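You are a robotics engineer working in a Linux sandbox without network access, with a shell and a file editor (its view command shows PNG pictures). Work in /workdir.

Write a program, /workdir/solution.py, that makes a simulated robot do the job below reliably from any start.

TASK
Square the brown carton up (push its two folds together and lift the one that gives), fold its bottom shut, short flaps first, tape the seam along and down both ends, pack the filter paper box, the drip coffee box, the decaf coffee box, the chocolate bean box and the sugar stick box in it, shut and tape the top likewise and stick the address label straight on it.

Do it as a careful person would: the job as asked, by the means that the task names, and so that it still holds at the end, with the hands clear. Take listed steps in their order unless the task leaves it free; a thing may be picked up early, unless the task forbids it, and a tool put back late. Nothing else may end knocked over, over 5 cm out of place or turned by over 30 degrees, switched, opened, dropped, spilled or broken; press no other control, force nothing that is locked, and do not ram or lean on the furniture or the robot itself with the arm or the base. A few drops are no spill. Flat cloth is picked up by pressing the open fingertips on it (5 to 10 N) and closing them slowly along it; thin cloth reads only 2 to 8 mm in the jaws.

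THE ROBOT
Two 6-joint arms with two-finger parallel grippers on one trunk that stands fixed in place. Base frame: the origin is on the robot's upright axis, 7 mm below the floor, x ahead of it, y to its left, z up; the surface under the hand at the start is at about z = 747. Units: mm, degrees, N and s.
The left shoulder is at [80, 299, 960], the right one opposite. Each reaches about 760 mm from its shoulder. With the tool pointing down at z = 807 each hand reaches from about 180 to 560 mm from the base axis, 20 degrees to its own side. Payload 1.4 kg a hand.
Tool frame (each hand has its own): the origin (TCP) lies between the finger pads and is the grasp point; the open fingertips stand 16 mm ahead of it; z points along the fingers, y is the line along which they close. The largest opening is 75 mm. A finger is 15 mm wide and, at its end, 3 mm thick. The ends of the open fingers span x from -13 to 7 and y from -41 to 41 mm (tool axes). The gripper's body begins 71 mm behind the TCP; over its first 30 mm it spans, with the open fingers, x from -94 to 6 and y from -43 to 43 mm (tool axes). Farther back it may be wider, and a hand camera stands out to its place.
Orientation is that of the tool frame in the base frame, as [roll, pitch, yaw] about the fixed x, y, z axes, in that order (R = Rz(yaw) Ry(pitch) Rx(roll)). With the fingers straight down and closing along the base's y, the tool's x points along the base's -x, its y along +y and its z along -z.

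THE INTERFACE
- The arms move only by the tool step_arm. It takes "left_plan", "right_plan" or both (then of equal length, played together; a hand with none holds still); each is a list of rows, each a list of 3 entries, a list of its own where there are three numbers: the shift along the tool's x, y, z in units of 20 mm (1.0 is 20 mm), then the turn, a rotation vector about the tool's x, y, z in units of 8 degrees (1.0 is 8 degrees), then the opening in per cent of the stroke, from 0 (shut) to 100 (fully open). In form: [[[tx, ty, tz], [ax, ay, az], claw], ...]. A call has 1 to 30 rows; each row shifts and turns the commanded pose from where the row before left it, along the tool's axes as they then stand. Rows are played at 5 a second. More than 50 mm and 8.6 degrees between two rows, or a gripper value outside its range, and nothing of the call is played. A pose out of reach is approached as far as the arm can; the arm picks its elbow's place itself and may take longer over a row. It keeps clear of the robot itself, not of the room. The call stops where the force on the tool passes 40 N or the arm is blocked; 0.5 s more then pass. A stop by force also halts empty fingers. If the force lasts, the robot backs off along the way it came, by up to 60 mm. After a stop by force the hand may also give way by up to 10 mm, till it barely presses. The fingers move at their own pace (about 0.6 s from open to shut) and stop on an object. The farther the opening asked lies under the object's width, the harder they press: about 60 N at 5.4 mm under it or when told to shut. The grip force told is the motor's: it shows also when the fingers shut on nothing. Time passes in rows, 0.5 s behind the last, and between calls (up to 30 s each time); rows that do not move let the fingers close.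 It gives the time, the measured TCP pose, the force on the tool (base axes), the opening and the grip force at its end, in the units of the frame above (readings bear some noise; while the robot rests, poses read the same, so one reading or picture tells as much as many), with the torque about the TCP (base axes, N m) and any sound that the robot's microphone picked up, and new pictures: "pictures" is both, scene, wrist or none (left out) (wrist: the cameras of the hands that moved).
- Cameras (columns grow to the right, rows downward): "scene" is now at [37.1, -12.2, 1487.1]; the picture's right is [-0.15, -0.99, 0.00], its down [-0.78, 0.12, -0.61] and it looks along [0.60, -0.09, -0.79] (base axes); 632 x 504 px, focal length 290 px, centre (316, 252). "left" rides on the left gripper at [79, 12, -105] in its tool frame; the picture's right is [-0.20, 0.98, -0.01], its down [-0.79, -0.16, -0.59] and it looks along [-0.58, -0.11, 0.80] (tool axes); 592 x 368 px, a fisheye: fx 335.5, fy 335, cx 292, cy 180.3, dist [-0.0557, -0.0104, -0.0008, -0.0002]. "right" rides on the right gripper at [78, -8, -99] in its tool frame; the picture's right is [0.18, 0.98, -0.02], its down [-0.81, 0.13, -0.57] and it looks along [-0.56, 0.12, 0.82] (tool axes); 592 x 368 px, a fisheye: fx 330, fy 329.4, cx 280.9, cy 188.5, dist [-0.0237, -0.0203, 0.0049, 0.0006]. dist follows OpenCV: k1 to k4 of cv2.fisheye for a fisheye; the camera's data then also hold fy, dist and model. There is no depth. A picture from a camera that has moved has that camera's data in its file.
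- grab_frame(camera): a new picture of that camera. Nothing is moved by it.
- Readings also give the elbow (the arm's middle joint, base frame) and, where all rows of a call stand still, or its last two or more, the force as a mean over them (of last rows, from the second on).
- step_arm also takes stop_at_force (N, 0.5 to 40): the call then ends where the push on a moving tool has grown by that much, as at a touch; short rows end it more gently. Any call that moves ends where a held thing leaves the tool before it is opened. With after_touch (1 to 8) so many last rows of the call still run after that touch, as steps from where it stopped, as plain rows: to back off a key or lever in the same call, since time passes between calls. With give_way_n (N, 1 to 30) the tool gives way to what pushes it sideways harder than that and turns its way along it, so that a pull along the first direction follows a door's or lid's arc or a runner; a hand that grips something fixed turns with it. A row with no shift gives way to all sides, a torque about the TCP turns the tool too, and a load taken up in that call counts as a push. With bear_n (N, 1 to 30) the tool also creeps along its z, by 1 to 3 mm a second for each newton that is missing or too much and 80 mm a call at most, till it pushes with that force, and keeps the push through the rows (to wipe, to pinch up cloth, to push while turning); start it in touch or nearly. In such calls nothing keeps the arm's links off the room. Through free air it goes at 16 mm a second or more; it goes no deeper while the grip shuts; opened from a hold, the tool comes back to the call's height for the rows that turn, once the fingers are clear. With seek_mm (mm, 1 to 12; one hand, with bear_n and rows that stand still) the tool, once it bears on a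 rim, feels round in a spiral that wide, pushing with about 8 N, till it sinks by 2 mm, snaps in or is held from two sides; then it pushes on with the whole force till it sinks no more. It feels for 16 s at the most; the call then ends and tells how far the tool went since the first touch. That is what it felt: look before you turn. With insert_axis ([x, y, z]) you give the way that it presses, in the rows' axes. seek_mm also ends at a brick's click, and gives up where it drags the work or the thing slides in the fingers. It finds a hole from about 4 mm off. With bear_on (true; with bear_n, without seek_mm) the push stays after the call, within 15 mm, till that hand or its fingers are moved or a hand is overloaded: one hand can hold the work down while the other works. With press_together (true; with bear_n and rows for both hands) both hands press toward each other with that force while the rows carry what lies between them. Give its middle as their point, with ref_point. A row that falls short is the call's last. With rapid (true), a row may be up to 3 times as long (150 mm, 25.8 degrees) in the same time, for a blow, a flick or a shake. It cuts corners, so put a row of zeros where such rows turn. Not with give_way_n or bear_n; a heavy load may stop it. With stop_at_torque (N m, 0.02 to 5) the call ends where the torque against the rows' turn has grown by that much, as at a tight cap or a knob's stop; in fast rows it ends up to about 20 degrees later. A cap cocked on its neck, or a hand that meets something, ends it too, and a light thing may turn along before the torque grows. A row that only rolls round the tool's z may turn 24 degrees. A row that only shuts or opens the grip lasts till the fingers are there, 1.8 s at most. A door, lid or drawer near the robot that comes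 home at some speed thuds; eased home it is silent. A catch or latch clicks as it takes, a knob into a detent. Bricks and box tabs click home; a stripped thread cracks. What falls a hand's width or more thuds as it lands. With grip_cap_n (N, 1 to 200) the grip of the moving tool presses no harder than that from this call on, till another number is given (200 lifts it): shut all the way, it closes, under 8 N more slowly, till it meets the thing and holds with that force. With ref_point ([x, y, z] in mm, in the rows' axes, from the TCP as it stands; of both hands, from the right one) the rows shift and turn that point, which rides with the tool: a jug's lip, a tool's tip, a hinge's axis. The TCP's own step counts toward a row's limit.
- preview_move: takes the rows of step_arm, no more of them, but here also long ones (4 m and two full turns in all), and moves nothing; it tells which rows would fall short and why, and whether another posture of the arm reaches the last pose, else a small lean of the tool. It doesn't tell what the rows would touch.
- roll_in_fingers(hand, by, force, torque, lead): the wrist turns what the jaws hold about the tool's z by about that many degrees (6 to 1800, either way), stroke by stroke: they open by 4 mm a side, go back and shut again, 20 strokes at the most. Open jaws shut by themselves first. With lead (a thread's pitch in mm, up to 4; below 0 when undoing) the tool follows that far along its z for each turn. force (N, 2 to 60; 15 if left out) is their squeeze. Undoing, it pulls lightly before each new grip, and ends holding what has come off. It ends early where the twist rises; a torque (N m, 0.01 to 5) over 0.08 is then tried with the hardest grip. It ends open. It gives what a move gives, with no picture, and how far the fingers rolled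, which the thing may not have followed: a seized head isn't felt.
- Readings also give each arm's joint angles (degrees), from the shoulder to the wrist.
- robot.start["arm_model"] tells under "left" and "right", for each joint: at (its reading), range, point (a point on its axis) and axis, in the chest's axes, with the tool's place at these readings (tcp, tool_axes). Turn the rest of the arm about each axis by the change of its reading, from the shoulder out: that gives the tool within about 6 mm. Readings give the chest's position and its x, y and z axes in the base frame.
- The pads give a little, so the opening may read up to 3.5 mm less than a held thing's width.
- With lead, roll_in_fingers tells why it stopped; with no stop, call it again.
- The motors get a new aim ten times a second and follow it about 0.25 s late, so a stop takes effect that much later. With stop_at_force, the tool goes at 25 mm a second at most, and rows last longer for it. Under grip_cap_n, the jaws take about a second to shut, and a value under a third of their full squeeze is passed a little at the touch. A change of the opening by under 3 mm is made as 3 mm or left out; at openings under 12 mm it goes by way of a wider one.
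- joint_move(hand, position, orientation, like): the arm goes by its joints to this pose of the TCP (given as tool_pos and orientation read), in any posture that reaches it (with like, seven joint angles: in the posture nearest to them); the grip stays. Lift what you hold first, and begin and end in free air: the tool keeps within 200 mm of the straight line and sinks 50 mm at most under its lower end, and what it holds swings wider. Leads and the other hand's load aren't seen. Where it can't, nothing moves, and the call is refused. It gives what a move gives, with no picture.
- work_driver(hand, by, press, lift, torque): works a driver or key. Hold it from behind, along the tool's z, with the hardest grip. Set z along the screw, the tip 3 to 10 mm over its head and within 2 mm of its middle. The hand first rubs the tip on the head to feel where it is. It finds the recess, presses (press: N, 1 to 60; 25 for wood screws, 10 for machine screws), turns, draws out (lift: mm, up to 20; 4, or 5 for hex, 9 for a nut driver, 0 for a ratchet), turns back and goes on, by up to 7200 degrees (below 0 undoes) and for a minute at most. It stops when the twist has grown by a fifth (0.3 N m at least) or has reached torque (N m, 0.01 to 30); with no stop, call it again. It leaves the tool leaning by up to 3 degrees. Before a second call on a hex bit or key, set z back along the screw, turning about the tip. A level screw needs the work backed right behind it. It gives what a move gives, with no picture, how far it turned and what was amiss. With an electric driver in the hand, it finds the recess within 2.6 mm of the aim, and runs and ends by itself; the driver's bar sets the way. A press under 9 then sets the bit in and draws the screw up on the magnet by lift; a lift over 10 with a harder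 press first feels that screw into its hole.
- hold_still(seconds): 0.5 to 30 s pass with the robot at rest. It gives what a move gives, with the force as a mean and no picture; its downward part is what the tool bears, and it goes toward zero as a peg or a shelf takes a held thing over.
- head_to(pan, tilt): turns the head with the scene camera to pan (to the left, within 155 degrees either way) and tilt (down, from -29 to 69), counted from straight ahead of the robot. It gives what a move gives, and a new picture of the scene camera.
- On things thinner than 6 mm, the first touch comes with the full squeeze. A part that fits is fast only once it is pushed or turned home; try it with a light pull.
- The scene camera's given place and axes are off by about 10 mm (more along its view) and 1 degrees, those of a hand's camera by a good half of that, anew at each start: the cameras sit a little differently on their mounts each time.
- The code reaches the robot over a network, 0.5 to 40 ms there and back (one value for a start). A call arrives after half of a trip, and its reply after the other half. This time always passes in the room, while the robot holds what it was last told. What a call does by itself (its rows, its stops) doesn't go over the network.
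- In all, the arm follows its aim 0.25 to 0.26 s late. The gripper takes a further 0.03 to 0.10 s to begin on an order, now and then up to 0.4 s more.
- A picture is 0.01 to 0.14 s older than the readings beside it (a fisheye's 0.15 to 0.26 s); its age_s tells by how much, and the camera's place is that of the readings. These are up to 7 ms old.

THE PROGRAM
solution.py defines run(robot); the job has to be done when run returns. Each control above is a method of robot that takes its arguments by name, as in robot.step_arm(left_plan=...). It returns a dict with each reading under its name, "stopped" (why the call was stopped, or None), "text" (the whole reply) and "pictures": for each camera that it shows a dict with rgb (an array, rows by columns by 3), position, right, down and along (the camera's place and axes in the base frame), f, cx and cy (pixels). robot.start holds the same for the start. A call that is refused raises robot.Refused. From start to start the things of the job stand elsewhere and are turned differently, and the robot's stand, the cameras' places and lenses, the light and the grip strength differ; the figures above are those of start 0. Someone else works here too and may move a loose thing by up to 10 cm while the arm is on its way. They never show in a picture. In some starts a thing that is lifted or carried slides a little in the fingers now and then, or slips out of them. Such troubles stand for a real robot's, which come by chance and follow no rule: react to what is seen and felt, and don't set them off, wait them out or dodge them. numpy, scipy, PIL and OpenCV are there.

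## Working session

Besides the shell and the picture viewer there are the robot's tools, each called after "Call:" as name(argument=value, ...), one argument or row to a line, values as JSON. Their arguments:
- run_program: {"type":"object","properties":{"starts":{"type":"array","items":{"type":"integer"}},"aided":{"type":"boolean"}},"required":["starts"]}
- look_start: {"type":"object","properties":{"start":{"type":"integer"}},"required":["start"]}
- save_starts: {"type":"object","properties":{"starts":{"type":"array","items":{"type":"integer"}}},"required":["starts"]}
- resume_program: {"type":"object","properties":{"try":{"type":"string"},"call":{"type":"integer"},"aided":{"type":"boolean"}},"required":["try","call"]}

Start 0 reads:
time_s: 0.0
left_tool_pos: [349.2, 282.7, 984.5]
left_orientation: [179.3, 0.9, -180.0]
left_force: [-0.3, 0.3, 0.5]
left_wrist_torque: [0.0, -0.03, 0.0]
left_opening: 75.1
left_finger_force: 0.2
left_joint angles: [3.3, 12.6, 0.0, 89.3, 77.2, 90.7, 3.3]
left_elbow: [137.9, 295.0, 1217.7]
right_tool_pos: [270.6, -45.0, 962.3]
right_orientation: [179.6, 0.6, -179.8]
right_force: [0.3, -0.6, 0.1]
right_wrist_torque: [0.0, -0.01, -0.01]
right_opening: 75.1
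right_finger_force: 0.1
right_joint angles: [45.2, 18.9, 0.0, 86.4, 74.0, 90.1, 44.9]
right_elbow: [134.0, -225.1, 1210.0]
chest position: [0.1, 0.1, 960.1]
chest axes: [[1.0, -0.0003, 0.0], [0.0003, 1.0, 0.0], [0.0, 0.0, 1.0]]
head pan, tilt: [-8.4, 52.3]
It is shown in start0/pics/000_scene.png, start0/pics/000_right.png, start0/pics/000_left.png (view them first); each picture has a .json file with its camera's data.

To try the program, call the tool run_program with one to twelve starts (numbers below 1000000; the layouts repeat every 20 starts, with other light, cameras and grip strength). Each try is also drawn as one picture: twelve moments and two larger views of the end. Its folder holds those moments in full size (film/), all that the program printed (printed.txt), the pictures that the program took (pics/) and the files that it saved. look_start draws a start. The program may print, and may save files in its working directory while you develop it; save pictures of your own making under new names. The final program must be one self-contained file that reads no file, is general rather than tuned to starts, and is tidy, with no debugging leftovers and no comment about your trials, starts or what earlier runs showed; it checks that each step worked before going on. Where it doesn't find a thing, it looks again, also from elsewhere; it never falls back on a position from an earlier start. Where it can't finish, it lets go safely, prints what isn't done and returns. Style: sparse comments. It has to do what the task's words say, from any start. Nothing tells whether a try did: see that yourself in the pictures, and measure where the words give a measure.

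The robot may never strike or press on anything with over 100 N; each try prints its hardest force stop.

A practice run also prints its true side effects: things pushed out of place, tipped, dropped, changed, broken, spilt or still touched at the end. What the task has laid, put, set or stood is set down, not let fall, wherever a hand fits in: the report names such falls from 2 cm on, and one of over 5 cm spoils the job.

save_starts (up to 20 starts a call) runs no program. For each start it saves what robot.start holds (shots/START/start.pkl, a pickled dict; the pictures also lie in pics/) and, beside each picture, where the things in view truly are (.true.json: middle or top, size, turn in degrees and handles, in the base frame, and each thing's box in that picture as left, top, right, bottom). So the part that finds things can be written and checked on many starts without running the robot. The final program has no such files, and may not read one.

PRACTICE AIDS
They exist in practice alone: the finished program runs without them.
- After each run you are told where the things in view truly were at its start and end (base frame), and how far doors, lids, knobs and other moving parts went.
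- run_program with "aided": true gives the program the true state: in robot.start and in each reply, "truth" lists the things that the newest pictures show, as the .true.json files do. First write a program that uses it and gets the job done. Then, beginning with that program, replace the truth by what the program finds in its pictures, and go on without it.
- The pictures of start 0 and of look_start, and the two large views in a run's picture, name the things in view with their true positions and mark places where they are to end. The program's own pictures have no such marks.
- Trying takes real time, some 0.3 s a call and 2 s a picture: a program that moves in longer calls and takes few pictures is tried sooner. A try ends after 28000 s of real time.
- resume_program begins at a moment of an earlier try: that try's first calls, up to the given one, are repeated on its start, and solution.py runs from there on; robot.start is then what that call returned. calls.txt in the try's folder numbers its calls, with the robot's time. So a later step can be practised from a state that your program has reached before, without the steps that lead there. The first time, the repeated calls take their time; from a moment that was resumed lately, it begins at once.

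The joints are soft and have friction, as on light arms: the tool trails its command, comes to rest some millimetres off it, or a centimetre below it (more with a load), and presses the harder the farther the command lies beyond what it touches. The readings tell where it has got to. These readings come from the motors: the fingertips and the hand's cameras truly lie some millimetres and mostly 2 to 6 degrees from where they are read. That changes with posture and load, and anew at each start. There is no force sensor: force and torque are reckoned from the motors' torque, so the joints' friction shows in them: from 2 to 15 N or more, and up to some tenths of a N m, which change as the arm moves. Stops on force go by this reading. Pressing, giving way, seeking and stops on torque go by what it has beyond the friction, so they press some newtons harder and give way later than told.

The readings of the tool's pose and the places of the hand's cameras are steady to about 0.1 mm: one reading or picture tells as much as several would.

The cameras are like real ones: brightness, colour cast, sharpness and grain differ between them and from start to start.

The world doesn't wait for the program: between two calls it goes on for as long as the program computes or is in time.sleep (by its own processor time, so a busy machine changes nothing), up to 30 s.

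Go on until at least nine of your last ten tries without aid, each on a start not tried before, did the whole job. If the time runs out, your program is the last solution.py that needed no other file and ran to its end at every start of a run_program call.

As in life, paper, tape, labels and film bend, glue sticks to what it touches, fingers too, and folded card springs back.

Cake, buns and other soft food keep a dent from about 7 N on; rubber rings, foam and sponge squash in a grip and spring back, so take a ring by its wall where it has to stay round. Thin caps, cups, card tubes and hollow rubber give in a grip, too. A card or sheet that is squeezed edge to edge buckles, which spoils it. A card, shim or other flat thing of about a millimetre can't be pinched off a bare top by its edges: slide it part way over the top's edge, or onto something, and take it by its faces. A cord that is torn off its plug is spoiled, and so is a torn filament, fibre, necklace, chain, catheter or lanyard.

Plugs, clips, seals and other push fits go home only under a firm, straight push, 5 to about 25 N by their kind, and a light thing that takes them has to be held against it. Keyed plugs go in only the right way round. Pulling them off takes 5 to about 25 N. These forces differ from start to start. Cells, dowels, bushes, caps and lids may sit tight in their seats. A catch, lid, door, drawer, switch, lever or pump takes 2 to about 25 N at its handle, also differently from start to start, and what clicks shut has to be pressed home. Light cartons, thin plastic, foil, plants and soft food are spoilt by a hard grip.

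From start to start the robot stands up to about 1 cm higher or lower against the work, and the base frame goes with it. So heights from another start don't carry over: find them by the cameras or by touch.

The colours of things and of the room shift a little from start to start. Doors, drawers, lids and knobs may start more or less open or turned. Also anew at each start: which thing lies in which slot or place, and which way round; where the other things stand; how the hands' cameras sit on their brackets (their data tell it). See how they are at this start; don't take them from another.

```bash
cd /workdir; ls -laR . | head -50; for f in start0/pics/*.json; do echo $f; cat $f; echo; done; nproc; free -g; python3 -V
```

```text
.:
total 16
drwxr-xr-x  4 agent agent 4096 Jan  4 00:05 .
drwxr-xr-x 22 root  root  4096 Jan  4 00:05 ..
drwxr-xr-x  2 agent agent 4096 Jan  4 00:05 pics
drwxr-xr-x  3 agent agent 4096 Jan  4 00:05 start0

./pics:
total 8
drwxr-xr-x 2 agent agent 4096 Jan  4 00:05 .
drwxr-xr-x 4 agent agent 4096 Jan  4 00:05 ..

./start0:
total 12
drwxr-xr-x 3 agent agent 4096 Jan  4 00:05 .
drwxr-xr-x 4 agent agent 4096 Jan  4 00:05 ..
drwxr-xr-x 2 agent agent 4096 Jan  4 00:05 pics

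./start0/pics:
total 1056
drwxr-xr-x 2 agent agent   4096 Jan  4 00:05 .
drwxr-xr-x 3 agent agent   4096 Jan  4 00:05 ..
-rw-r--r-- 1 agent agent    276 Jan  1  1970 000_left.json
-rw-r--r-- 1 agent agent 302482 Jan  1  1970 000_left.png
-rw-r--r-- 1 agent agent    271 Jan  1  1970 000_right.json
-rw-r--r-- 1 agent agent 343609 Jan  1  1970 000_right.png
-rw-r--r-- 1 agent agent    194 Jan  1  1970 000_scene.json
-rw-r--r-- 1 agent agent 411177 Jan  1  1970 000_scene.png
start0/pics/000_left.json
{"position": [269.0, 293.1, 1088.7], "right": [0.1985, 0.9799, 0.0224], "down": [0.7778, -0.1714, 0.6048], "along": [0.5964, -0.1026, -0.7961], "f": 335.5, "cx": 292.0, "cy": 180.3, "fy": 335.0, "dist": [-0.0557, -0.0104, -0.0008, -0.0002], "model": "fisheye", "age_s": 0.235}
start0/pics/000_right.json
{"position": [191.9, -53.5, 1060.0], "right": [-0.1788, 0.9836, 0.0247], "down": [0.8032, 0.1314, 0.581], "along": [0.5682, 0.1238, -0.8135], "f": 330.0, "cx": 280.9, "cy": 188.5, "fy": 329.4, "dist": [-0.0237, -0.0203, 0.0049, 0.0006], "model": "fisheye", "age_s": 0.21}
start0/pics/000_scene.json
{"position": [37.1, -12.2, 1487.1], "right": [-0.1457, -0.9893, 0.0], "down": [-0.7832, 0.1153, -0.611], "along": [0.6044, -0.089, -0.7917], "f": 289.8, "cx": 316.0, "cy": 252.0, "age_s": 0.047}
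2
               total        used        free      shared  buff/cache   available
Mem:               3           0           3           0           0           3
Swap:              0           0           0
Python 3.13.15
```

View /workdir/start0/pics/000_scene.png

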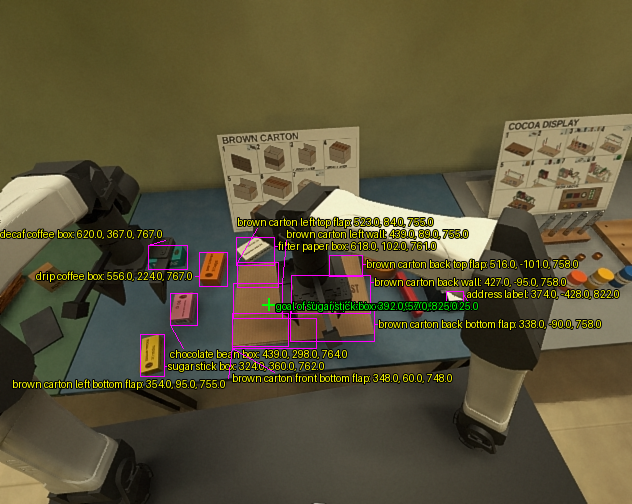

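View /workdir/start0/pics/000_right.png

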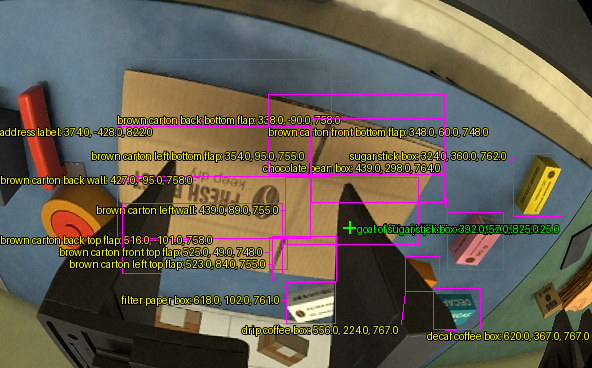

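View /workdir/start0/pics/000_left.png

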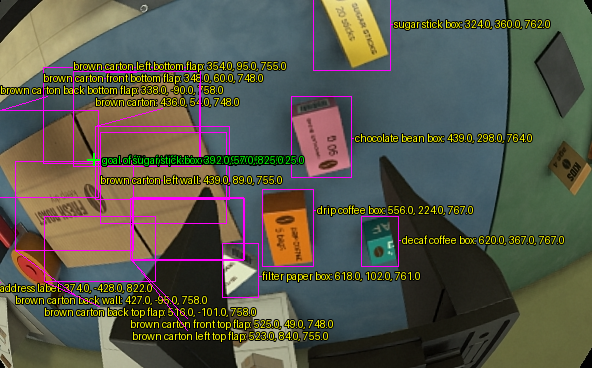

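Call:
save_starts(
  starts=[0,1,2,3,4,5,6,7,8,9,10,11,12,13,14,15,16,17,18,19],
)

```text
shots/0: start.pkl, pics/000_scene.true.json, pics/000_right.true.json, pics/000_left.true.json
shots/1: start.pkl, pics/000_scene.true.json, pics/000_right.true.json, pics/000_left.true.json
shots/2: start.pkl, pics/000_scene.true.json, pics/000_right.true.json, pics/000_left.true.json
shots/3: start.pkl, pics/000_scene.true.json, pics/000_right.true.json, pics/000_left.true.json
shots/4: start.pkl, pics/000_scene.true.json, pics/000_right.true.json, pics/000_left.true.json
shots/5: start.pkl, pics/000_scene.true.json, pics/000_right.true.json, pics/000_left.true.json
shots/6: start.pkl, pics/000_scene.true.json, pics/000_right.true.json, pics/000_left.true.json
shots/7: start.pkl, pics/000_scene.true.json, pics/000_right.true.json, pics/000_left.true.json
shots/8: start.pkl, pics/000_scene.true.json, pics/000_right.true.json, pics/000_left.true.json
shots/9: start.pkl, pics/000_scene.true.json, pics/000_right.true.json, pics/000_left.true.json
shots/10: start.pkl, pics/000_scene.true.json, pics/000_right.true.json, pics/000_left.true.json
shots/11: start.pkl, pics/000_scene.true.json, pics/000_right.true.json, pics/000_left.true.json
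shots/12: start.pkl, pics/000_scene.true.json, pics/000_right.true.json, pics/000_left.true.json
shots/13: start.pkl, pics/000_scene.true.json, pics/000_right.true.json, pics/000_left.true.json
shots/14: start.pkl, pics/000_scene.true.json, pics/000_right.true.json, pics/000_left.true.json
shots/15: start.pkl, pics/000_scene.true.json, pics/000_right.true.json, pics/000_left.true.json
shots/16: start.pkl, pics/000_scene.true.json, pics/000_right.true.json, pics/000_left.true.json
shots/17: start.pkl, pics/000_scene.true.json, pics/000_right.true.json, pics/000_left.true.json
shots/18: start.pkl, pics/000_scene.true.json, pics/000_right.true.json, pics/000_left.true.json
shots/19: start.pkl, pics/000_scene.true.json, pics/000_right.true.json, pics/000_left.true.json
```

Call:
look_start(
  start=0,
)

```text
time_s: 0.0
left_tool_pos: [349.2, 282.7, 984.5]
left_orientation: [179.3, 0.9, -180.0]
left_force: [-0.3, 0.3, 0.5]
left_wrist_torque: [0.0, -0.03, 0.0]
left_opening: 75.1
left_finger_force: 0.2
left_joint angles: [3.3, 12.6, 0.0, 89.3, 77.2, 90.7, 3.3]
left_elbow: [137.9, 295.0, 1217.7]
right_tool_pos: [270.6, -45.0, 962.3]
right_orientation: [179.6, 0.6, -179.8]
right_force: [0.3, -0.6, 0.1]
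right_wrist_torque: [0.0, -0.01, -0.01]
right_opening: 75.1
right_finger_force: 0.1
right_joint angles: [45.2, 18.9, 0.0, 86.4, 74.0, 90.1, 44.9]
right_elbow: [134.0, -225.1, 1210.0]
chest position: [0.1, 0.1, 960.1]
chest axes: [[1.0, -0.0003, 0.0], [0.0003, 1.0, 0.0], [0.0, 0.0, 1.0]]
head pan, tilt: [-8.4, 52.3]
pictures: runs/002_start0/pics/000_scene.png, runs/002_start0/pics/000_right.png, runs/002_start0/pics/000_left.png
```

```bash
cd /workdir; ls -R runs shots/0; python3 -c "
import pickle,json
d=pickle.load(open('shots/0/start.pkl','rb'))
for k,v in d.items():
    if k!='pictures': print(k,':',v)
for k,v in d['pictures'].items(): print(k,{a:(b if a!='rgb' else b.shape) for a,b in v.items()})
"; cat shots/0/pics/000_scene.true.json
```

```text
runs:
002_start0

runs/002_start0:
pics

runs/002_start0/pics:
000_left.json
000_left.png
000_right.json
000_right.png
000_scene.json
000_scene.png

shots/0:
pics
start.pkl

shots/0/pics:
000_left.json
000_left.png
000_left.true.json
000_right.json
000_right.png
000_right.true.json
000_scene.json
000_scene.png
000_scene.true.json
stopped : None
text : time_s: 0.0
left_tool_pos: [349.2, 282.7, 984.5]
left_orientation: [179.3, 0.9, -180.0]
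left_force: [-0.3, 0.3, 0.5]
left_wrist_torque: [0.0, -0.03, 0.0]
left_opening: 75.1
left_finger_force: 0.2
left_joint angles: [3.3, 12.6, 0.0, 89.3, 77.2, 90.7, 3.3]
left_elbow: [137.9, 295.0, 1217.7]
right_tool_pos: [270.6, -45.0, 962.3]
right_orientation: [179.6, 0.6, -179.8]
right_force: [0.3, -0.6, 0.1]
right_wrist_torque: [0.0, -0.01, -0.01]
right_opening: 75.1
right_finger_force: 0.1
right_joint angles: [45.2, 18.9, 0.0, 86.4, 74.0, 90.1, 44.9]
right_elbow: [134.0, -225.1, 1210.0]
chest position: [0.1, 0.1, 960.1]
chest axes: [[1.0, -0.0003, 0.0], [0.0003, 1.0, 0.0], [0.0, 0.0, 1.0]]
head pan, tilt: [-8.4, 52.3]
time_s : 0.0
left_tool_pos : [349.2, 282.7, 984.5]
left_orientation : [179.3, 0.9, -180.0]
left_force : [-0.3, 0.3, 0.5]
left_wrist_torque : [0.0, -0.03, 0.0]
left_opening : 75.1
left_finger_force : 0.2
left_joint angles : [3.3, 12.6, 0.0, 89.3, 77.2, 90.7, 3.3]
left_elbow : [137.9, 295.0, 1217.7]
right_tool_pos : [270.6, -45.0, 962.3]
right_orientation : [179.6, 0.6, -179.8]
right_force : [0.3, -0.6, 0.1]
right_wrist_torque : [0.0, -0.01, -0.01]
right_opening : 75.1
right_finger_force : 0.1
right_joint angles : [45.2, 18.9, 0.0, 86.4, 74.0, 90.1, 44.9]
right_elbow : [134.0, -225.1, 1210.0]
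chest position : [0.1, 0.1, 960.1]
chest axes : [[1.0, -0.0003, 0.0], [0.0003, 1.0, 0.0], [0.0, 0.0, 1.0]]
head pan, tilt : [-8.4, 52.3]
arm_model : {'left': {'at': [3.31, 12.65, 0.0, 89.33, 77.17, 90.71, 3.31], 'range': [[-148.0, 173.0], [-88.0, 118.0], [0.0, 0.0], [2.0, 175.0], [-88.0, 88.0], [2.0, 178.0], [-118.0, 118.0]], 'point': [[60.0, 300.0, -40.9], [80.0, 298.8, 0.0], [80.0, 298.8, 0.0], [137.7, 295.5, 257.6], [389.4, 280.9, 265.4], [429.9, 278.6, 192.0], [391.0, 281.3, 156.1]], 'axis': [[0.0, 0.0, -1.0], [0.0578, 0.9983, 0.0], [0.0, 0.0, 0.0], [0.0578, 0.9983, 0.0], [0.0578, 0.9983, 0.0], [0.9982, -0.0578, 0.0148], [-0.0155, -0.0115, 0.9998]], 'slides': [False, False, False, False, False, False, False], 'tcp': [349.1, 282.8, 24.5], 'tool_axes': [[-0.9999, 0.0002, -0.0155], [0.0, 0.9999, 0.0115], [0.0155, 0.0115, -0.9998]]}, 'right': {'at': [45.16, 18.87, 0.0, 86.43, 73.98, 90.12, 44.95], 'range': [[-148.0, 173.0], [-88.0, 118.0], [0.0, 0.0], [2.0, 175.0], [-88.0, 88.0], [2.0, 178.0], [-118.0, 118.0]], 'point': [[60.0, -300.0, -40.9], [74.1, -285.8, 0.0], [74.1, -285.8, 0.0], [134.3, -225.3, 249.8], [312.1, -46.5, 243.0], [340.6, -17.8, 169.5], [313.1, -45.6, 133.8]], 'axis': [[0.0, 0.0, 1.0], [-0.7091, 0.7051, 0.0], [0.0, 0.0, 0.0], [-0.7091, 0.7051, 0.0], [-0.7091, 0.7051, 0.0], [-0.705, -0.7091, -0.0126], [0.0103, 0.0075, -0.9999]], 'slides': [False, False, False, False, False, False, False], 'tcp': [270.5, -44.7, 2.3], 'tool_axes': [[-0.9999, -0.0037, -0.0103], [-0.0038, 1.0, 0.0075], [0.0103, 0.0075, -0.9999]]}}
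scene {'position': array([  37.1,  -12.2, 1487.1]), 'right': array([-0.1457, -0.9893,  0.    ]), 'down': array([-0.7832,  0.1153, -0.611 ]), 'along': array([ 0.6044, -0.089 , -0.7917]), 'f': 289.8, 'cx': 316.0, 'cy': 252.0, 'age_s': 0.047, 'rgb': (504, 632, 3)}
right {'position': array([ 191.9,  -53.5, 1060. ]), 'right': array([-0.1788,  0.9836,  0.0247]), 'down': array([0.8032, 0.1314, 0.581 ]), 'along': array([ 0.5682,  0.1238, -0.8135]), 'f': 330.0, 'cx': 280.9, 'cy': 188.5, 'fy': 329.4, 'dist': array([-0.0237, -0.0203,  0.0049,  0.0006]), 'model': 'fisheye', 'age_s': 0.21, 'rgb': (368, 592, 3)}
left {'position': array([ 269. ,  293.1, 1088.7]), 'right': array([0.1985, 0.9799, 0.0224]), 'down': array([ 0.7778, -0.1714,  0.6048]), 'along': array([ 0.5964, -0.1026, -0.7961]), 'f': 335.5, 'cx': 292.0, 'cy': 180.3, 'fy': 335.0, 'dist': array([-0.0557, -0.0104, -0.0008, -0.0002]), 'model': 'fisheye', 'age_s': 0.235, 'rgb': (368, 592, 3)}
{"time_s": 0.0, "things": [{"name": "brown carton", "centre": [436.0, 54.0, 748.0], "size": [220.0, 101.0, 4.0], "yaw": -94.0, "tilt": 0, "foot_top_z": [747.0, 750.0]}, {"name": "filter paper box", "centre": [618.0, 102.0, 761.0], "size": [100.0, 55.0, 28.0], "yaw": 123.0, "tilt": 0, "foot_top_z": [747.0, 775.0], "box": [236, 237, 274, 265]}, {"name": "brown carton inside", "top": [392.0, 57.0, 825.0], "size": [208.0, 138.0], "yaw": -94.0}, {"name": "drip coffee box", "centre": [556.0, 224.0, 767.0], "size": [95.0, 52.0, 40.0], "yaw": -10.0, "tilt": 0, "foot_top_z": [747.0, 787.0], "box": [199, 252, 227, 286]}, {"name": "decaf coffee box", "centre": [620.0, 367.0, 767.0], "size": [95.0, 52.0, 40.0], "yaw": 90.0, "tilt": 0, "foot_top_z": [747.0, 787.0], "box": [148, 245, 187, 269]}, {"name": "chocolate bean box", "centre": [439.0, 298.0, 764.0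], "size": [75.0, 48.0, 34.0], "yaw": 178.0, "tilt": 0, "foot_top_z": [747.0, 781.0], "box": [170, 293, 197, 325]}, {"name": "sugar stick box", "centre": [324.0, 360.0, 762.0], "size": [85.0, 40.0, 30.0], "yaw": 8.0, "tilt": 0, "foot_top_z": [747.0, 777.0], "box": [140, 334, 164, 376]}, {"name": "address label", "centre": [374.0, -428.0, 822.0], "size": [76.0, 100.0, 0.0], "yaw": -94.0, "tilt": 0, "foot_top_z": [821.0, 823.0], "box": [446, 291, 463, 301]}, {"name": "brown carton back bottom flap", "centre": [338.0, -90.0, 758.0], "handles": [[306.0, -124.0, 758.0]], "moves": "turns", "axis": [-0.06, -1.0, 0.0], "pivot": [377.0, -92.0, 758.0], "now": 0.0, "shut_open": [90.0, 0.0], "box": [290, 307, 374, 341]}, {"name": "brown carton front bottom flap", "centre": [348.0, 60.0, 748.0], "handles": [[320.0, 97.0, 748.0]], "moves": "turns", "axis": [0.06, 1.0, 0.0], "pivot": [386.0, 57.0, 748.0], "now": 0.0, "shut_open": [90.0, 0.0], "box": [232, 318, 316, 348]}, {"name": "brown carton back wall", "centre": [427.0, -95.0, 758.0], "moves": "turns", "axis": [-1.0, 0.06, 0.0], "pivot": [420.0, -205.0, 756.0], "now": 178.0, "shut_open": [90.0, 0.0], "box": [291, 275, 370, 313]}, {"name": "brown carton left bottom flap", "centre": [354.0, 95.0, 755.0], "handles": [[323.0, 72.0, 756.0]], "moves": "turns", "axis": [-0.06, -1.0, 0.03], "pivot": [392.0, 92.0, 755.0], "now": 0.0, "shut_open": [90.0, 0.0], "box": [232, 313, 288, 346]}, {"name": "brown carton left wall", "centre": [439.0, 89.0, 755.0], "moves": "turns", "axis": [-1.0, 0.06, 0.0], "pivot": [434.0, 14.0, 756.0], "now": 2.0, "shut_open": [90.0, 0.0], "box": [233, 283, 282, 318]}, {"name": "brown carton back top flap", "centre": [516.0, -101.0, 758.0], "handles": [[545.0, -103.0, 758.0]], "moves": "turns", "axis": [0.06, 1.0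, 0.0], "pivot": [478.0, -99.0, 758.0], "now": 0.0, "shut_open": [90.0, 0.0], "box": [329, 255, 362, 276]}, {"name": "brown carton front top flap", "centre": [525.0, 49.0, 748.0], "handles": [[555.0, 47.0, 748.0]], "moves": "turns", "axis": [-0.06, -1.0, 0.0], "pivot": [487.0, 51.0, 748.0], "now": 0.0, "shut_open": [90.0, 0.0]}, {"name": "brown carton left top flap", "centre": [523.0, 84.0, 755.0], "handles": [[553.0, 82.0, 755.0]], "moves": "turns", "axis": [0.06, 1.0, -0.03], "pivot": [485.0, 86.0, 755.0], "now": 0.0, "shut_open": [90.0, 0.0], "box": [237, 262, 278, 287]}]}
```

View /workdir/shots/0/pics/000_scene.png

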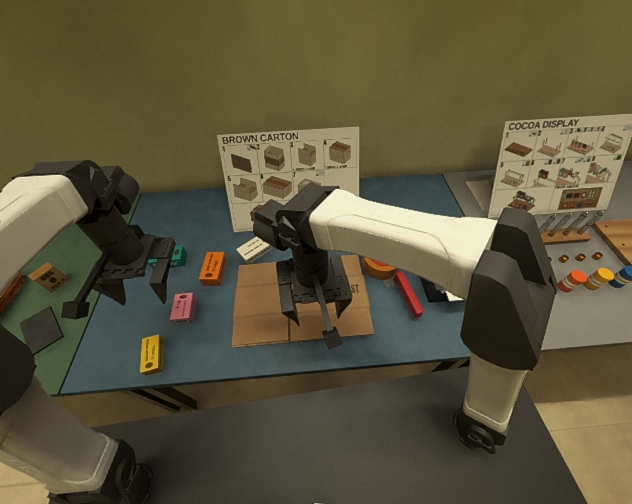

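```bash
cd /workdir; python3 -c "
import json
names={}
for s in range(20):
    T={}
    for c in ['scene','left','right']:
        for t in json.load(open(f'shots/{s}/pics/000_{c}.true.json'))['things']:
            T[t['name']]=t
    for n in T: names.setdefault(n,[]).append(s)
    print('start',s)
    for n,t in T.items():
        if 'flap' in n or 'wall' in n: continue
        print('   ',n,t.get('centre',t.get('top')),t.get('size'),t.get('yaw'),t.get('tilt'))
for n,v in names.items(): print(n,len(v))
"
```

```text
start 0
    brown carton [436.0, 54.0, 748.0] [220.0, 101.0, 4.0] -94.0 0
    filter paper box [618.0, 102.0, 761.0] [100.0, 55.0, 28.0] 123.0 0
    brown carton inside [392.0, 57.0, 825.0] [208.0, 138.0] -94.0 None
    drip coffee box [556.0, 224.0, 767.0] [95.0, 52.0, 40.0] -10.0 0
    decaf coffee box [620.0, 367.0, 767.0] [95.0, 52.0, 40.0] 90.0 0
    chocolate bean box [439.0, 298.0, 764.0] [75.0, 48.0, 34.0] 178.0 0
    sugar stick box [324.0, 360.0, 762.0] [85.0, 40.0, 30.0] 8.0 0
    address label [374.0, -428.0, 822.0] [76.0, 100.0, 0.0] -94.0 0
start 1
    brown carton [354.0, 103.0, 742.0] [220.0, 101.0, 4.0] -84.0 0
    filter paper box [308.0, 304.0, 754.0] [100.0, 55.0, 28.0] 111.0 0
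    brown carton inside [310.0, 98.0, 818.0] [208.0, 138.0] -84.0 None
    drip coffee box [225.0, 457.0, 760.0] [95.0, 52.0, 40.0] -135.0 0
    decaf coffee box [415.0, 260.0, 760.0] [95.0, 52.0, 40.0] 167.0 0
    chocolate bean box [363.0, 435.0, 757.0] [75.0, 48.0, 34.0] 42.0 0
    sugar stick box [210.0, 302.0, 755.0] [85.0, 40.0, 30.0] -25.0 0
    address label [371.0, -383.0, 815.0] [76.0, 100.0, 0.0] -84.0 0
start 2
    brown carton [474.0, 69.0, 732.0] [220.0, 101.0, 4.0] -86.0 0
    filter paper box [576.0, 374.0, 744.0] [100.0, 55.0, 28.0] -96.0 0
    brown carton inside [429.0, 66.0, 809.0] [208.0, 138.0] -86.0 None
    drip coffee box [398.0, 393.0, 750.0] [95.0, 52.0, 40.0] 10.0 0
    decaf coffee box [638.0, 207.0, 750.0] [95.0, 52.0, 40.0] 67.0 0
    chocolate bean box [309.0, 209.0, 747.0] [75.0, 48.0, 34.0] 112.0 0
    sugar stick box [455.0, 257.0, 745.0] [85.0, 40.0, 30.0] 112.0 0
    address label [472.0, -417.0, 805.0] [76.0, 100.0, 0.0] -86.0 0
start 3
    filter paper box [716.0, 393.0, 748.0] [100.0, 55.0, 28.0] -115.0 0
    brown carton inside [426.0, 255.0, 812.0] [208.0, 138.0] -113.0 None
    drip coffee box [608.0, 492.0, 754.0] [95.0, 52.0, 40.0] 43.0 0
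    decaf coffee box [312.0, 315.0, 754.0] [95.0, 52.0, 40.0] -84.0 0
    chocolate bean box [344.0, 473.0, 751.0] [75.0, 48.0, 34.0] 62.0 0
    sugar stick box [660.0, 116.0, 749.0] [85.0, 40.0, 30.0] 47.0 0
    address label [539.0, -366.0, 809.0] [76.0, 100.0, 0.0] -76.0 0
    red tape gun [467.0, -182.0, 763.0] [307.0, 125.0, 58.0] -4.0 0
    label feeder [571.0, -358.0, 771.0] [120.0, 118.0, 75.0] -76.0 0
start 4
    brown carton [341.0, 190.0, 732.0] [220.0, 101.0, 4.0] -76.0 0
    filter paper box [581.0, 535.0, 745.0] [100.0, 55.0, 28.0] -145.0 0
    brown carton inside [297.0, 180.0, 809.0] [208.0, 138.0] -76.0 None
    drip coffee box [589.0, 383.0, 751.0] [95.0, 52.0, 40.0] 47.0 0
    decaf coffee box [331.0, 420.0, 751.0] [95.0, 52.0, 40.0] 13.0 0
    chocolate bean box [456.0, 446.0, 748.0] [75.0, 48.0, 34.0] -18.0 0
    sugar stick box [461.0, 378.0, 746.0] [85.0, 40.0, 30.0] 176.0 0
    address label [306.0, -327.0, 806.0] [76.0, 100.0, 0.0] -80.0 0
    red tape gun [466.0, -151.0, 760.0] [307.0, 125.0, 58.0] -11.0 0
start 5
    brown carton [448.0, -3.0, 739.0] [220.0, 101.0, 4.0] -103.0 0
    filter paper box [717.0, 216.0, 751.0] [100.0, 55.0, 28.0] 69.0 0
    brown carton inside [405.0, 7.0, 816.0] [208.0, 138.0] -103.0 None
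    drip coffee box [381.0, 185.0, 757.0] [95.0, 52.0, 40.0] -86.0 0
    decaf coffee box [511.0, 231.0, 757.0] [95.0, 52.0, 40.0] 34.0 0
    chocolate bean box [672.0, 30.0, 754.0] [75.0, 48.0, 34.0] 59.0 0
    sugar stick box [629.0, -82.0, 752.0] [85.0, 40.0, 30.0] 164.0 0
    address label [453.0, -534.0, 812.0] [76.0, 100.0, 0.0] -120.0 0
start 6
    brown carton [364.0, 28.0, 746.0] [220.0, 101.0, 4.0] -81.0 0
    filter paper box [612.0, 305.0, 758.0] [100.0, 55.0, 28.0] 68.0 0
    brown carton inside [320.0, 21.0, 823.0] [208.0, 138.0] -81.0 None
    drip coffee box [251.0, 254.0, 764.0] [95.0, 52.0, 40.0] 71.0 0
    decaf coffee box [486.0, 280.0, 764.0] [95.0, 52.0, 40.0] 80.0 0
    chocolate bean box [557.0, -51.0, 761.0] [75.0, 48.0, 34.0] -75.0 0
    sugar stick box [367.0, 349.0, 759.0] [85.0, 40.0, 30.0] -88.0 0
    address label [323.0, -442.0, 820.0] [76.0, 100.0, 0.0] -118.0 0
    slate coaster [382.0, 660.0, 748.0] [120.0, 75.0, 8.0] 44.0 0
start 7
    filter paper box [532.0, 593.0, 747.0] [100.0, 55.0, 28.0] 11.0 0
    brown carton inside [494.0, 243.0, 812.0] [208.0, 138.0] -117.0 None
    drip coffee box [362.0, 331.0, 753.0] [95.0, 52.0, 40.0] 91.0 0
    decaf coffee box [548.0, 450.0, 753.0] [95.0, 52.0, 40.0] -42.0 0
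    chocolate bean box [418.0, 573.0, 750.0] [75.0, 48.0, 34.0] -76.0 0
    sugar stick box [717.0, 562.0, 748.0] [85.0, 40.0, 30.0] -6.0 0
    address label [415.0, -304.0, 808.0] [76.0, 100.0, 0.0] -100.0 0
    red tape gun [556.0, -143.0, 762.0] [307.0, 125.0, 58.0] -24.0 0
start 8
    filter paper box [658.0, 33.0, 748.0] [100.0, 55.0, 28.0] 79.0 0
    brown carton inside [457.0, 193.0, 813.0] [208.0, 138.0] -115.0 None
    drip coffee box [444.0, 505.0, 754.0] [95.0, 52.0, 40.0] -165.0 0
    decaf coffee box [719.0, 417.0, 754.0] [95.0, 52.0, 40.0] -49.0 0
    chocolate bean box [692.0, 243.0, 751.0] [75.0, 48.0, 34.0] 107.0 0
    sugar stick box [383.0, 409.0, 749.0] [85.0, 40.0, 30.0] 69.0 0
    address label [369.0, -383.0, 810.0] [76.0, 100.0, 0.0] -115.0 0
    label feeder [399.0, -397.0, 772.0] [120.0, 118.0, 75.0] -115.0 0
    red tape gun [465.0, -218.0, 763.0] [307.0, 125.0, 58.0] -16.0 0
    slate coaster [482.0, 817.0, 738.0] [120.0, 75.0, 8.0] -3.0 0
    roast sample tin [423.0, -702.0, 765.0] [37.0, 37.0, 62.0] -92.0 0
    riser knob [513.0, -701.0, 743.0] [20.0, 20.0, 18.0] -92.0 0
    size sign [593.0, 793.0, 769.0] [56.0, 28.0, 70.0] -115.0 0
start 9
    brown carton [366.0, 93.0, 747.0] [220.0, 101.0, 4.0] -99.0 0
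    filter paper box [404.0, 397.0, 760.0] [100.0, 55.0, 28.0] -178.0 0
    brown carton inside [322.0, 100.0, 824.0] [208.0, 138.0] -99.0 None
    drip coffee box [315.0, 480.0, 766.0] [95.0, 52.0, 40.0] -75.0 0
    decaf coffee box [260.0, 307.0, 766.0] [95.0, 52.0, 40.0] -156.0 0
    chocolate bean box [590.0, 344.0, 763.0] [75.0, 48.0, 34.0] 56.0 0
    sugar stick box [449.0, 294.0, 761.0] [85.0, 40.0, 30.0] -65.0 0
    address label [419.0, -400.0, 821.0] [76.0, 100.0, 0.0] -72.0 0
    label feeder [450.0, -389.0, 783.0] [120.0, 118.0, 75.0] -72.0 0
    red tape gun [472.0, -210.0, 775.0] [307.0, 125.0, 58.0] -4.0 0
start 10
    brown carton [391.0, 27.0, 733.0] [220.0, 101.0, 4.0] -94.0 0
    filter paper box [277.0, 240.0, 745.0] [100.0, 55.0, 28.0] 21.0 0
    brown carton inside [347.0, 30.0, 809.0] [208.0, 138.0] -94.0 None
    drip coffee box [318.0, 398.0, 751.0] [95.0, 52.0, 40.0] 101.0 0
    decaf coffee box [520.0, 273.0, 751.0] [95.0, 52.0, 40.0] -7.0 0
    chocolate bean box [475.0, 165.0, 748.0] [75.0, 48.0, 34.0] -22.0 0
    sugar stick box [514.0, 363.0, 746.0] [85.0, 40.0, 30.0] 55.0 0
    address label [320.0, -512.0, 806.0] [76.0, 100.0, 0.0] -88.0 0
start 11
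    brown carton [444.0, 29.0, 745.0] [220.0, 101.0, 4.0] -73.0 0
    filter paper box [346.0, 245.0, 757.0] [100.0, 55.0, 28.0] -111.0 0
    brown carton inside [401.0, 16.0, 821.0] [208.0, 138.0] -73.0 None
    drip coffee box [657.0, 179.0, 763.0] [95.0, 52.0, 40.0] -15.0 0
    decaf coffee box [597.0, 368.0, 763.0] [95.0, 52.0, 40.0] -159.0 0
    chocolate bean box [489.0, 391.0, 760.0] [75.0, 48.0, 34.0] 97.0 0
    sugar stick box [518.0, 215.0, 758.0] [85.0, 40.0, 30.0] 179.0 0
    address label [537.0, -470.0, 818.0] [76.0, 100.0, 0.0] -102.0 0
    slate coaster [421.0, 711.0, 747.0] [120.0, 75.0, 8.0] -52.0 0
start 12
    brown carton [280.0, 79.0, 743.0] [220.0, 101.0, 4.0] -79.0 0
    filter paper box [360.0, 432.0, 756.0] [100.0, 55.0, 28.0] 28.0 0
    brown carton inside [236.0, 70.0, 820.0] [208.0, 138.0] -79.0 None
    drip coffee box [377.0, 313.0, 762.0] [95.0, 52.0, 40.0] -94.0 0
    decaf coffee box [479.0, 166.0, 762.0] [95.0, 52.0, 40.0] 111.0 0
    chocolate bean box [286.0, 245.0, 759.0] [75.0, 48.0, 34.0] -6.0 0
    sugar stick box [581.0, 259.0, 757.0] [85.0, 40.0, 30.0] -60.0 0
    address label [305.0, -480.0, 817.0] [76.0, 100.0, 0.0] -111.0 0
start 13
    brown carton [428.0, 175.0, 733.0] [220.0, 101.0, 4.0] -72.0 0
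    filter paper box [425.0, 499.0, 745.0] [100.0, 55.0, 28.0] -152.0 0
    brown carton inside [385.0, 161.0, 809.0] [208.0, 138.0] -72.0 None
    drip coffee box [292.0, 434.0, 751.0] [95.0, 52.0, 40.0] -10.0 0
    decaf coffee box [433.0, 380.0, 751.0] [95.0, 52.0, 40.0] 36.0 0
    chocolate bean box [568.0, 323.0, 748.0] [75.0, 48.0, 34.0] 143.0 0
    sugar stick box [235.0, 265.0, 746.0] [85.0, 40.0, 30.0] 68.0 0
    address label [380.0, -372.0, 806.0] [76.0, 100.0, 0.0] -72.0 0
    label feeder [412.0, -362.0, 768.0] [120.0, 118.0, 75.0] -72.0 0
    red tape gun [466.0, -186.0, 760.0] [307.0, 125.0, 58.0] 15.0 0
    roast sample tin [416.0, -670.0, 762.0] [37.0, 37.0, 62.0] -86.0 0
    riser knob [506.0, -660.0, 740.0] [20.0, 20.0, 18.0] -86.0 0
start 14
    brown carton [522.0, 123.0, 744.0] [220.0, 101.0, 4.0] -91.0 0
    filter paper box [623.0, 397.0, 756.0] [100.0, 55.0, 28.0] -27.0 0
    brown carton inside [477.0, 124.0, 821.0] [208.0, 138.0] -91.0 None
    drip coffee box [528.0, 298.0, 762.0] [95.0, 52.0, 40.0] -19.0 0
    decaf coffee box [510.0, 453.0, 762.0] [95.0, 52.0, 40.0] -164.0 0
    chocolate bean box [700.0, 188.0, 759.0] [75.0, 48.0, 34.0] 25.0 0
    sugar stick box [405.0, 401.0, 757.0] [85.0, 40.0, 30.0] 147.0 0
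    address label [481.0, -361.0, 817.0] [76.0, 100.0, 0.0] -91.0 0
    red tape gun [553.0, -222.0, 771.0] [307.0, 125.0, 58.0] 9.0 0
start 15
    brown carton [404.0, 87.0, 743.0] [220.0, 101.0, 4.0] -77.0 0
    filter paper box [512.0, 452.0, 755.0] [100.0, 55.0, 28.0] -61.0 0
    brown carton inside [360.0, 77.0, 819.0] [208.0, 138.0] -77.0 None
    drip coffee box [732.0, 356.0, 761.0] [95.0, 52.0, 40.0] -79.0 0
    decaf coffee box [548.0, 263.0, 761.0] [95.0, 52.0, 40.0] 20.0 0
    chocolate bean box [644.0, 258.0, 758.0] [75.0, 48.0, 34.0] 92.0 0
    sugar stick box [351.0, 238.0, 756.0] [85.0, 40.0, 30.0] 174.0 0
    address label [441.0, -405.0, 816.0] [76.0, 100.0, 0.0] -101.0 0
start 16
    filter paper box [467.0, 252.0, 751.0] [100.0, 55.0, 28.0] -142.0 0
    brown carton inside [470.0, 82.0, 816.0] [208.0, 138.0] -101.0 None
    drip coffee box [695.0, 86.0, 757.0] [95.0, 52.0, 40.0] -82.0 0
    decaf coffee box [611.0, 336.0, 757.0] [95.0, 52.0, 40.0] 14.0 0
    chocolate bean box [472.0, 468.0, 754.0] [75.0, 48.0, 34.0] -146.0 0
    sugar stick box [672.0, 237.0, 752.0] [85.0, 40.0, 30.0] 15.0 0
    address label [592.0, -439.0, 812.0] [76.0, 100.0, 0.0] -75.0 0
    red tape gun [492.0, -253.0, 766.0] [307.0, 125.0, 58.0] -7.0 0
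start 17
    filter paper box [316.0, 493.0, 761.0] [100.0, 55.0, 28.0] -42.0 0
    brown carton inside [314.0, 160.0, 826.0] [208.0, 138.0] -91.0 None
    drip coffee box [563.0, 357.0, 767.0] [95.0, 52.0, 40.0] -92.0 0
    decaf coffee box [559.0, 493.0, 767.0] [95.0, 52.0, 40.0] -62.0 0
    chocolate bean box [406.0, 351.0, 764.0] [75.0, 48.0, 34.0] 61.0 0
    sugar stick box [265.0, 384.0, 762.0] [85.0, 40.0, 30.0] 64.0 0
    address label [473.0, -351.0, 823.0] [76.0, 100.0, 0.0] -102.0 0
    red tape gun [473.0, -171.0, 776.0] [307.0, 125.0, 58.0] 22.0 0
start 18
    brown carton [433.0, 101.0, 735.0] [220.0, 101.0, 4.0] -99.0 0
    filter paper box [270.0, 292.0, 747.0] [100.0, 55.0, 28.0] -4.0 0
    brown carton inside [389.0, 108.0, 812.0] [208.0, 138.0] -99.0 None
    drip coffee box [602.0, 326.0, 753.0] [95.0, 52.0, 40.0] -34.0 0
    decaf coffee box [404.0, 416.0, 753.0] [95.0, 52.0, 40.0] -22.0 0
    chocolate bean box [243.0, 152.0, 750.0] [75.0, 48.0, 34.0] -4.0 0
    sugar stick box [464.0, 303.0, 748.0] [85.0, 40.0, 30.0] 2.0 0
    address label [332.0, -408.0, 808.0] [76.0, 100.0, 0.0] -88.0 0
    red tape gun [346.0, -264.0, 762.0] [307.0, 125.0, 58.0] 20.0 0
start 19
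    brown carton [453.0, 51.0, 751.0] [220.0, 101.0, 4.0] -79.0 0
    filter paper box [604.0, 338.0, 764.0] [100.0, 55.0, 28.0] 106.0 0
    brown carton inside [409.0, 42.0, 828.0] [208.0, 138.0] -79.0 None
    drip coffee box [490.0, 414.0, 770.0] [95.0, 52.0, 40.0] -164.0 0
    decaf coffee box [624.0, 152.0, 770.0] [95.0, 52.0, 40.0] 144.0 0
    chocolate bean box [452.0, 256.0, 767.0] [75.0, 48.0, 34.0] 63.0 0
    sugar stick box [346.0, 280.0, 765.0] [85.0, 40.0, 30.0] 2.0 0
    address label [488.0, -471.0, 825.0] [76.0, 100.0, 0.0] -81.0 0
    slate coaster [328.0, 694.0, 754.0] [120.0, 75.0, 8.0] 24.0 0
brown carton 15
filter paper box 20
brown carton inside 20
drip coffee box 20
decaf coffee box 20
chocolate bean box 20
sugar stick box 20
address label 20
brown carton back bottom flap 17
brown carton front bottom flap 19
brown carton back wall 17
brown carton left bottom flap 19
brown carton left wall 19
brown carton back top flap 14
brown carton front top flap 12
brown carton left top flap 12
red tape gun 10
label feeder 4
brown carton right bottom flap 6
brown carton right wall 3
slate coaster 4
roast sample tin 2
riser knob 2
size sign 1
brown carton right top flap 2
```

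```bash
cd /workdir; mkdir -p v; python3 -c "
from PIL import Image
ims=[Image.open(f'shots/{s}/pics/000_scene.png') for s in range(20)]
print([i.size for i in ims])
W=Image.new('RGB',(632*3,504*2))
for k in range(6): W.paste(ims[k+1],((k%3)*632,(k//3)*504))
W.save('v/a.png')
"
```

```text
[(632, 504), (632, 504), (632, 504), (632, 504), (632, 504), (632, 504), (632, 504), (632, 504), (632, 504), (632, 504), (632, 504), (632, 504), (632, 504), (632, 504), (632, 504), (632, 504), (632, 504), (632, 504), (632, 504), (632, 504)]
```

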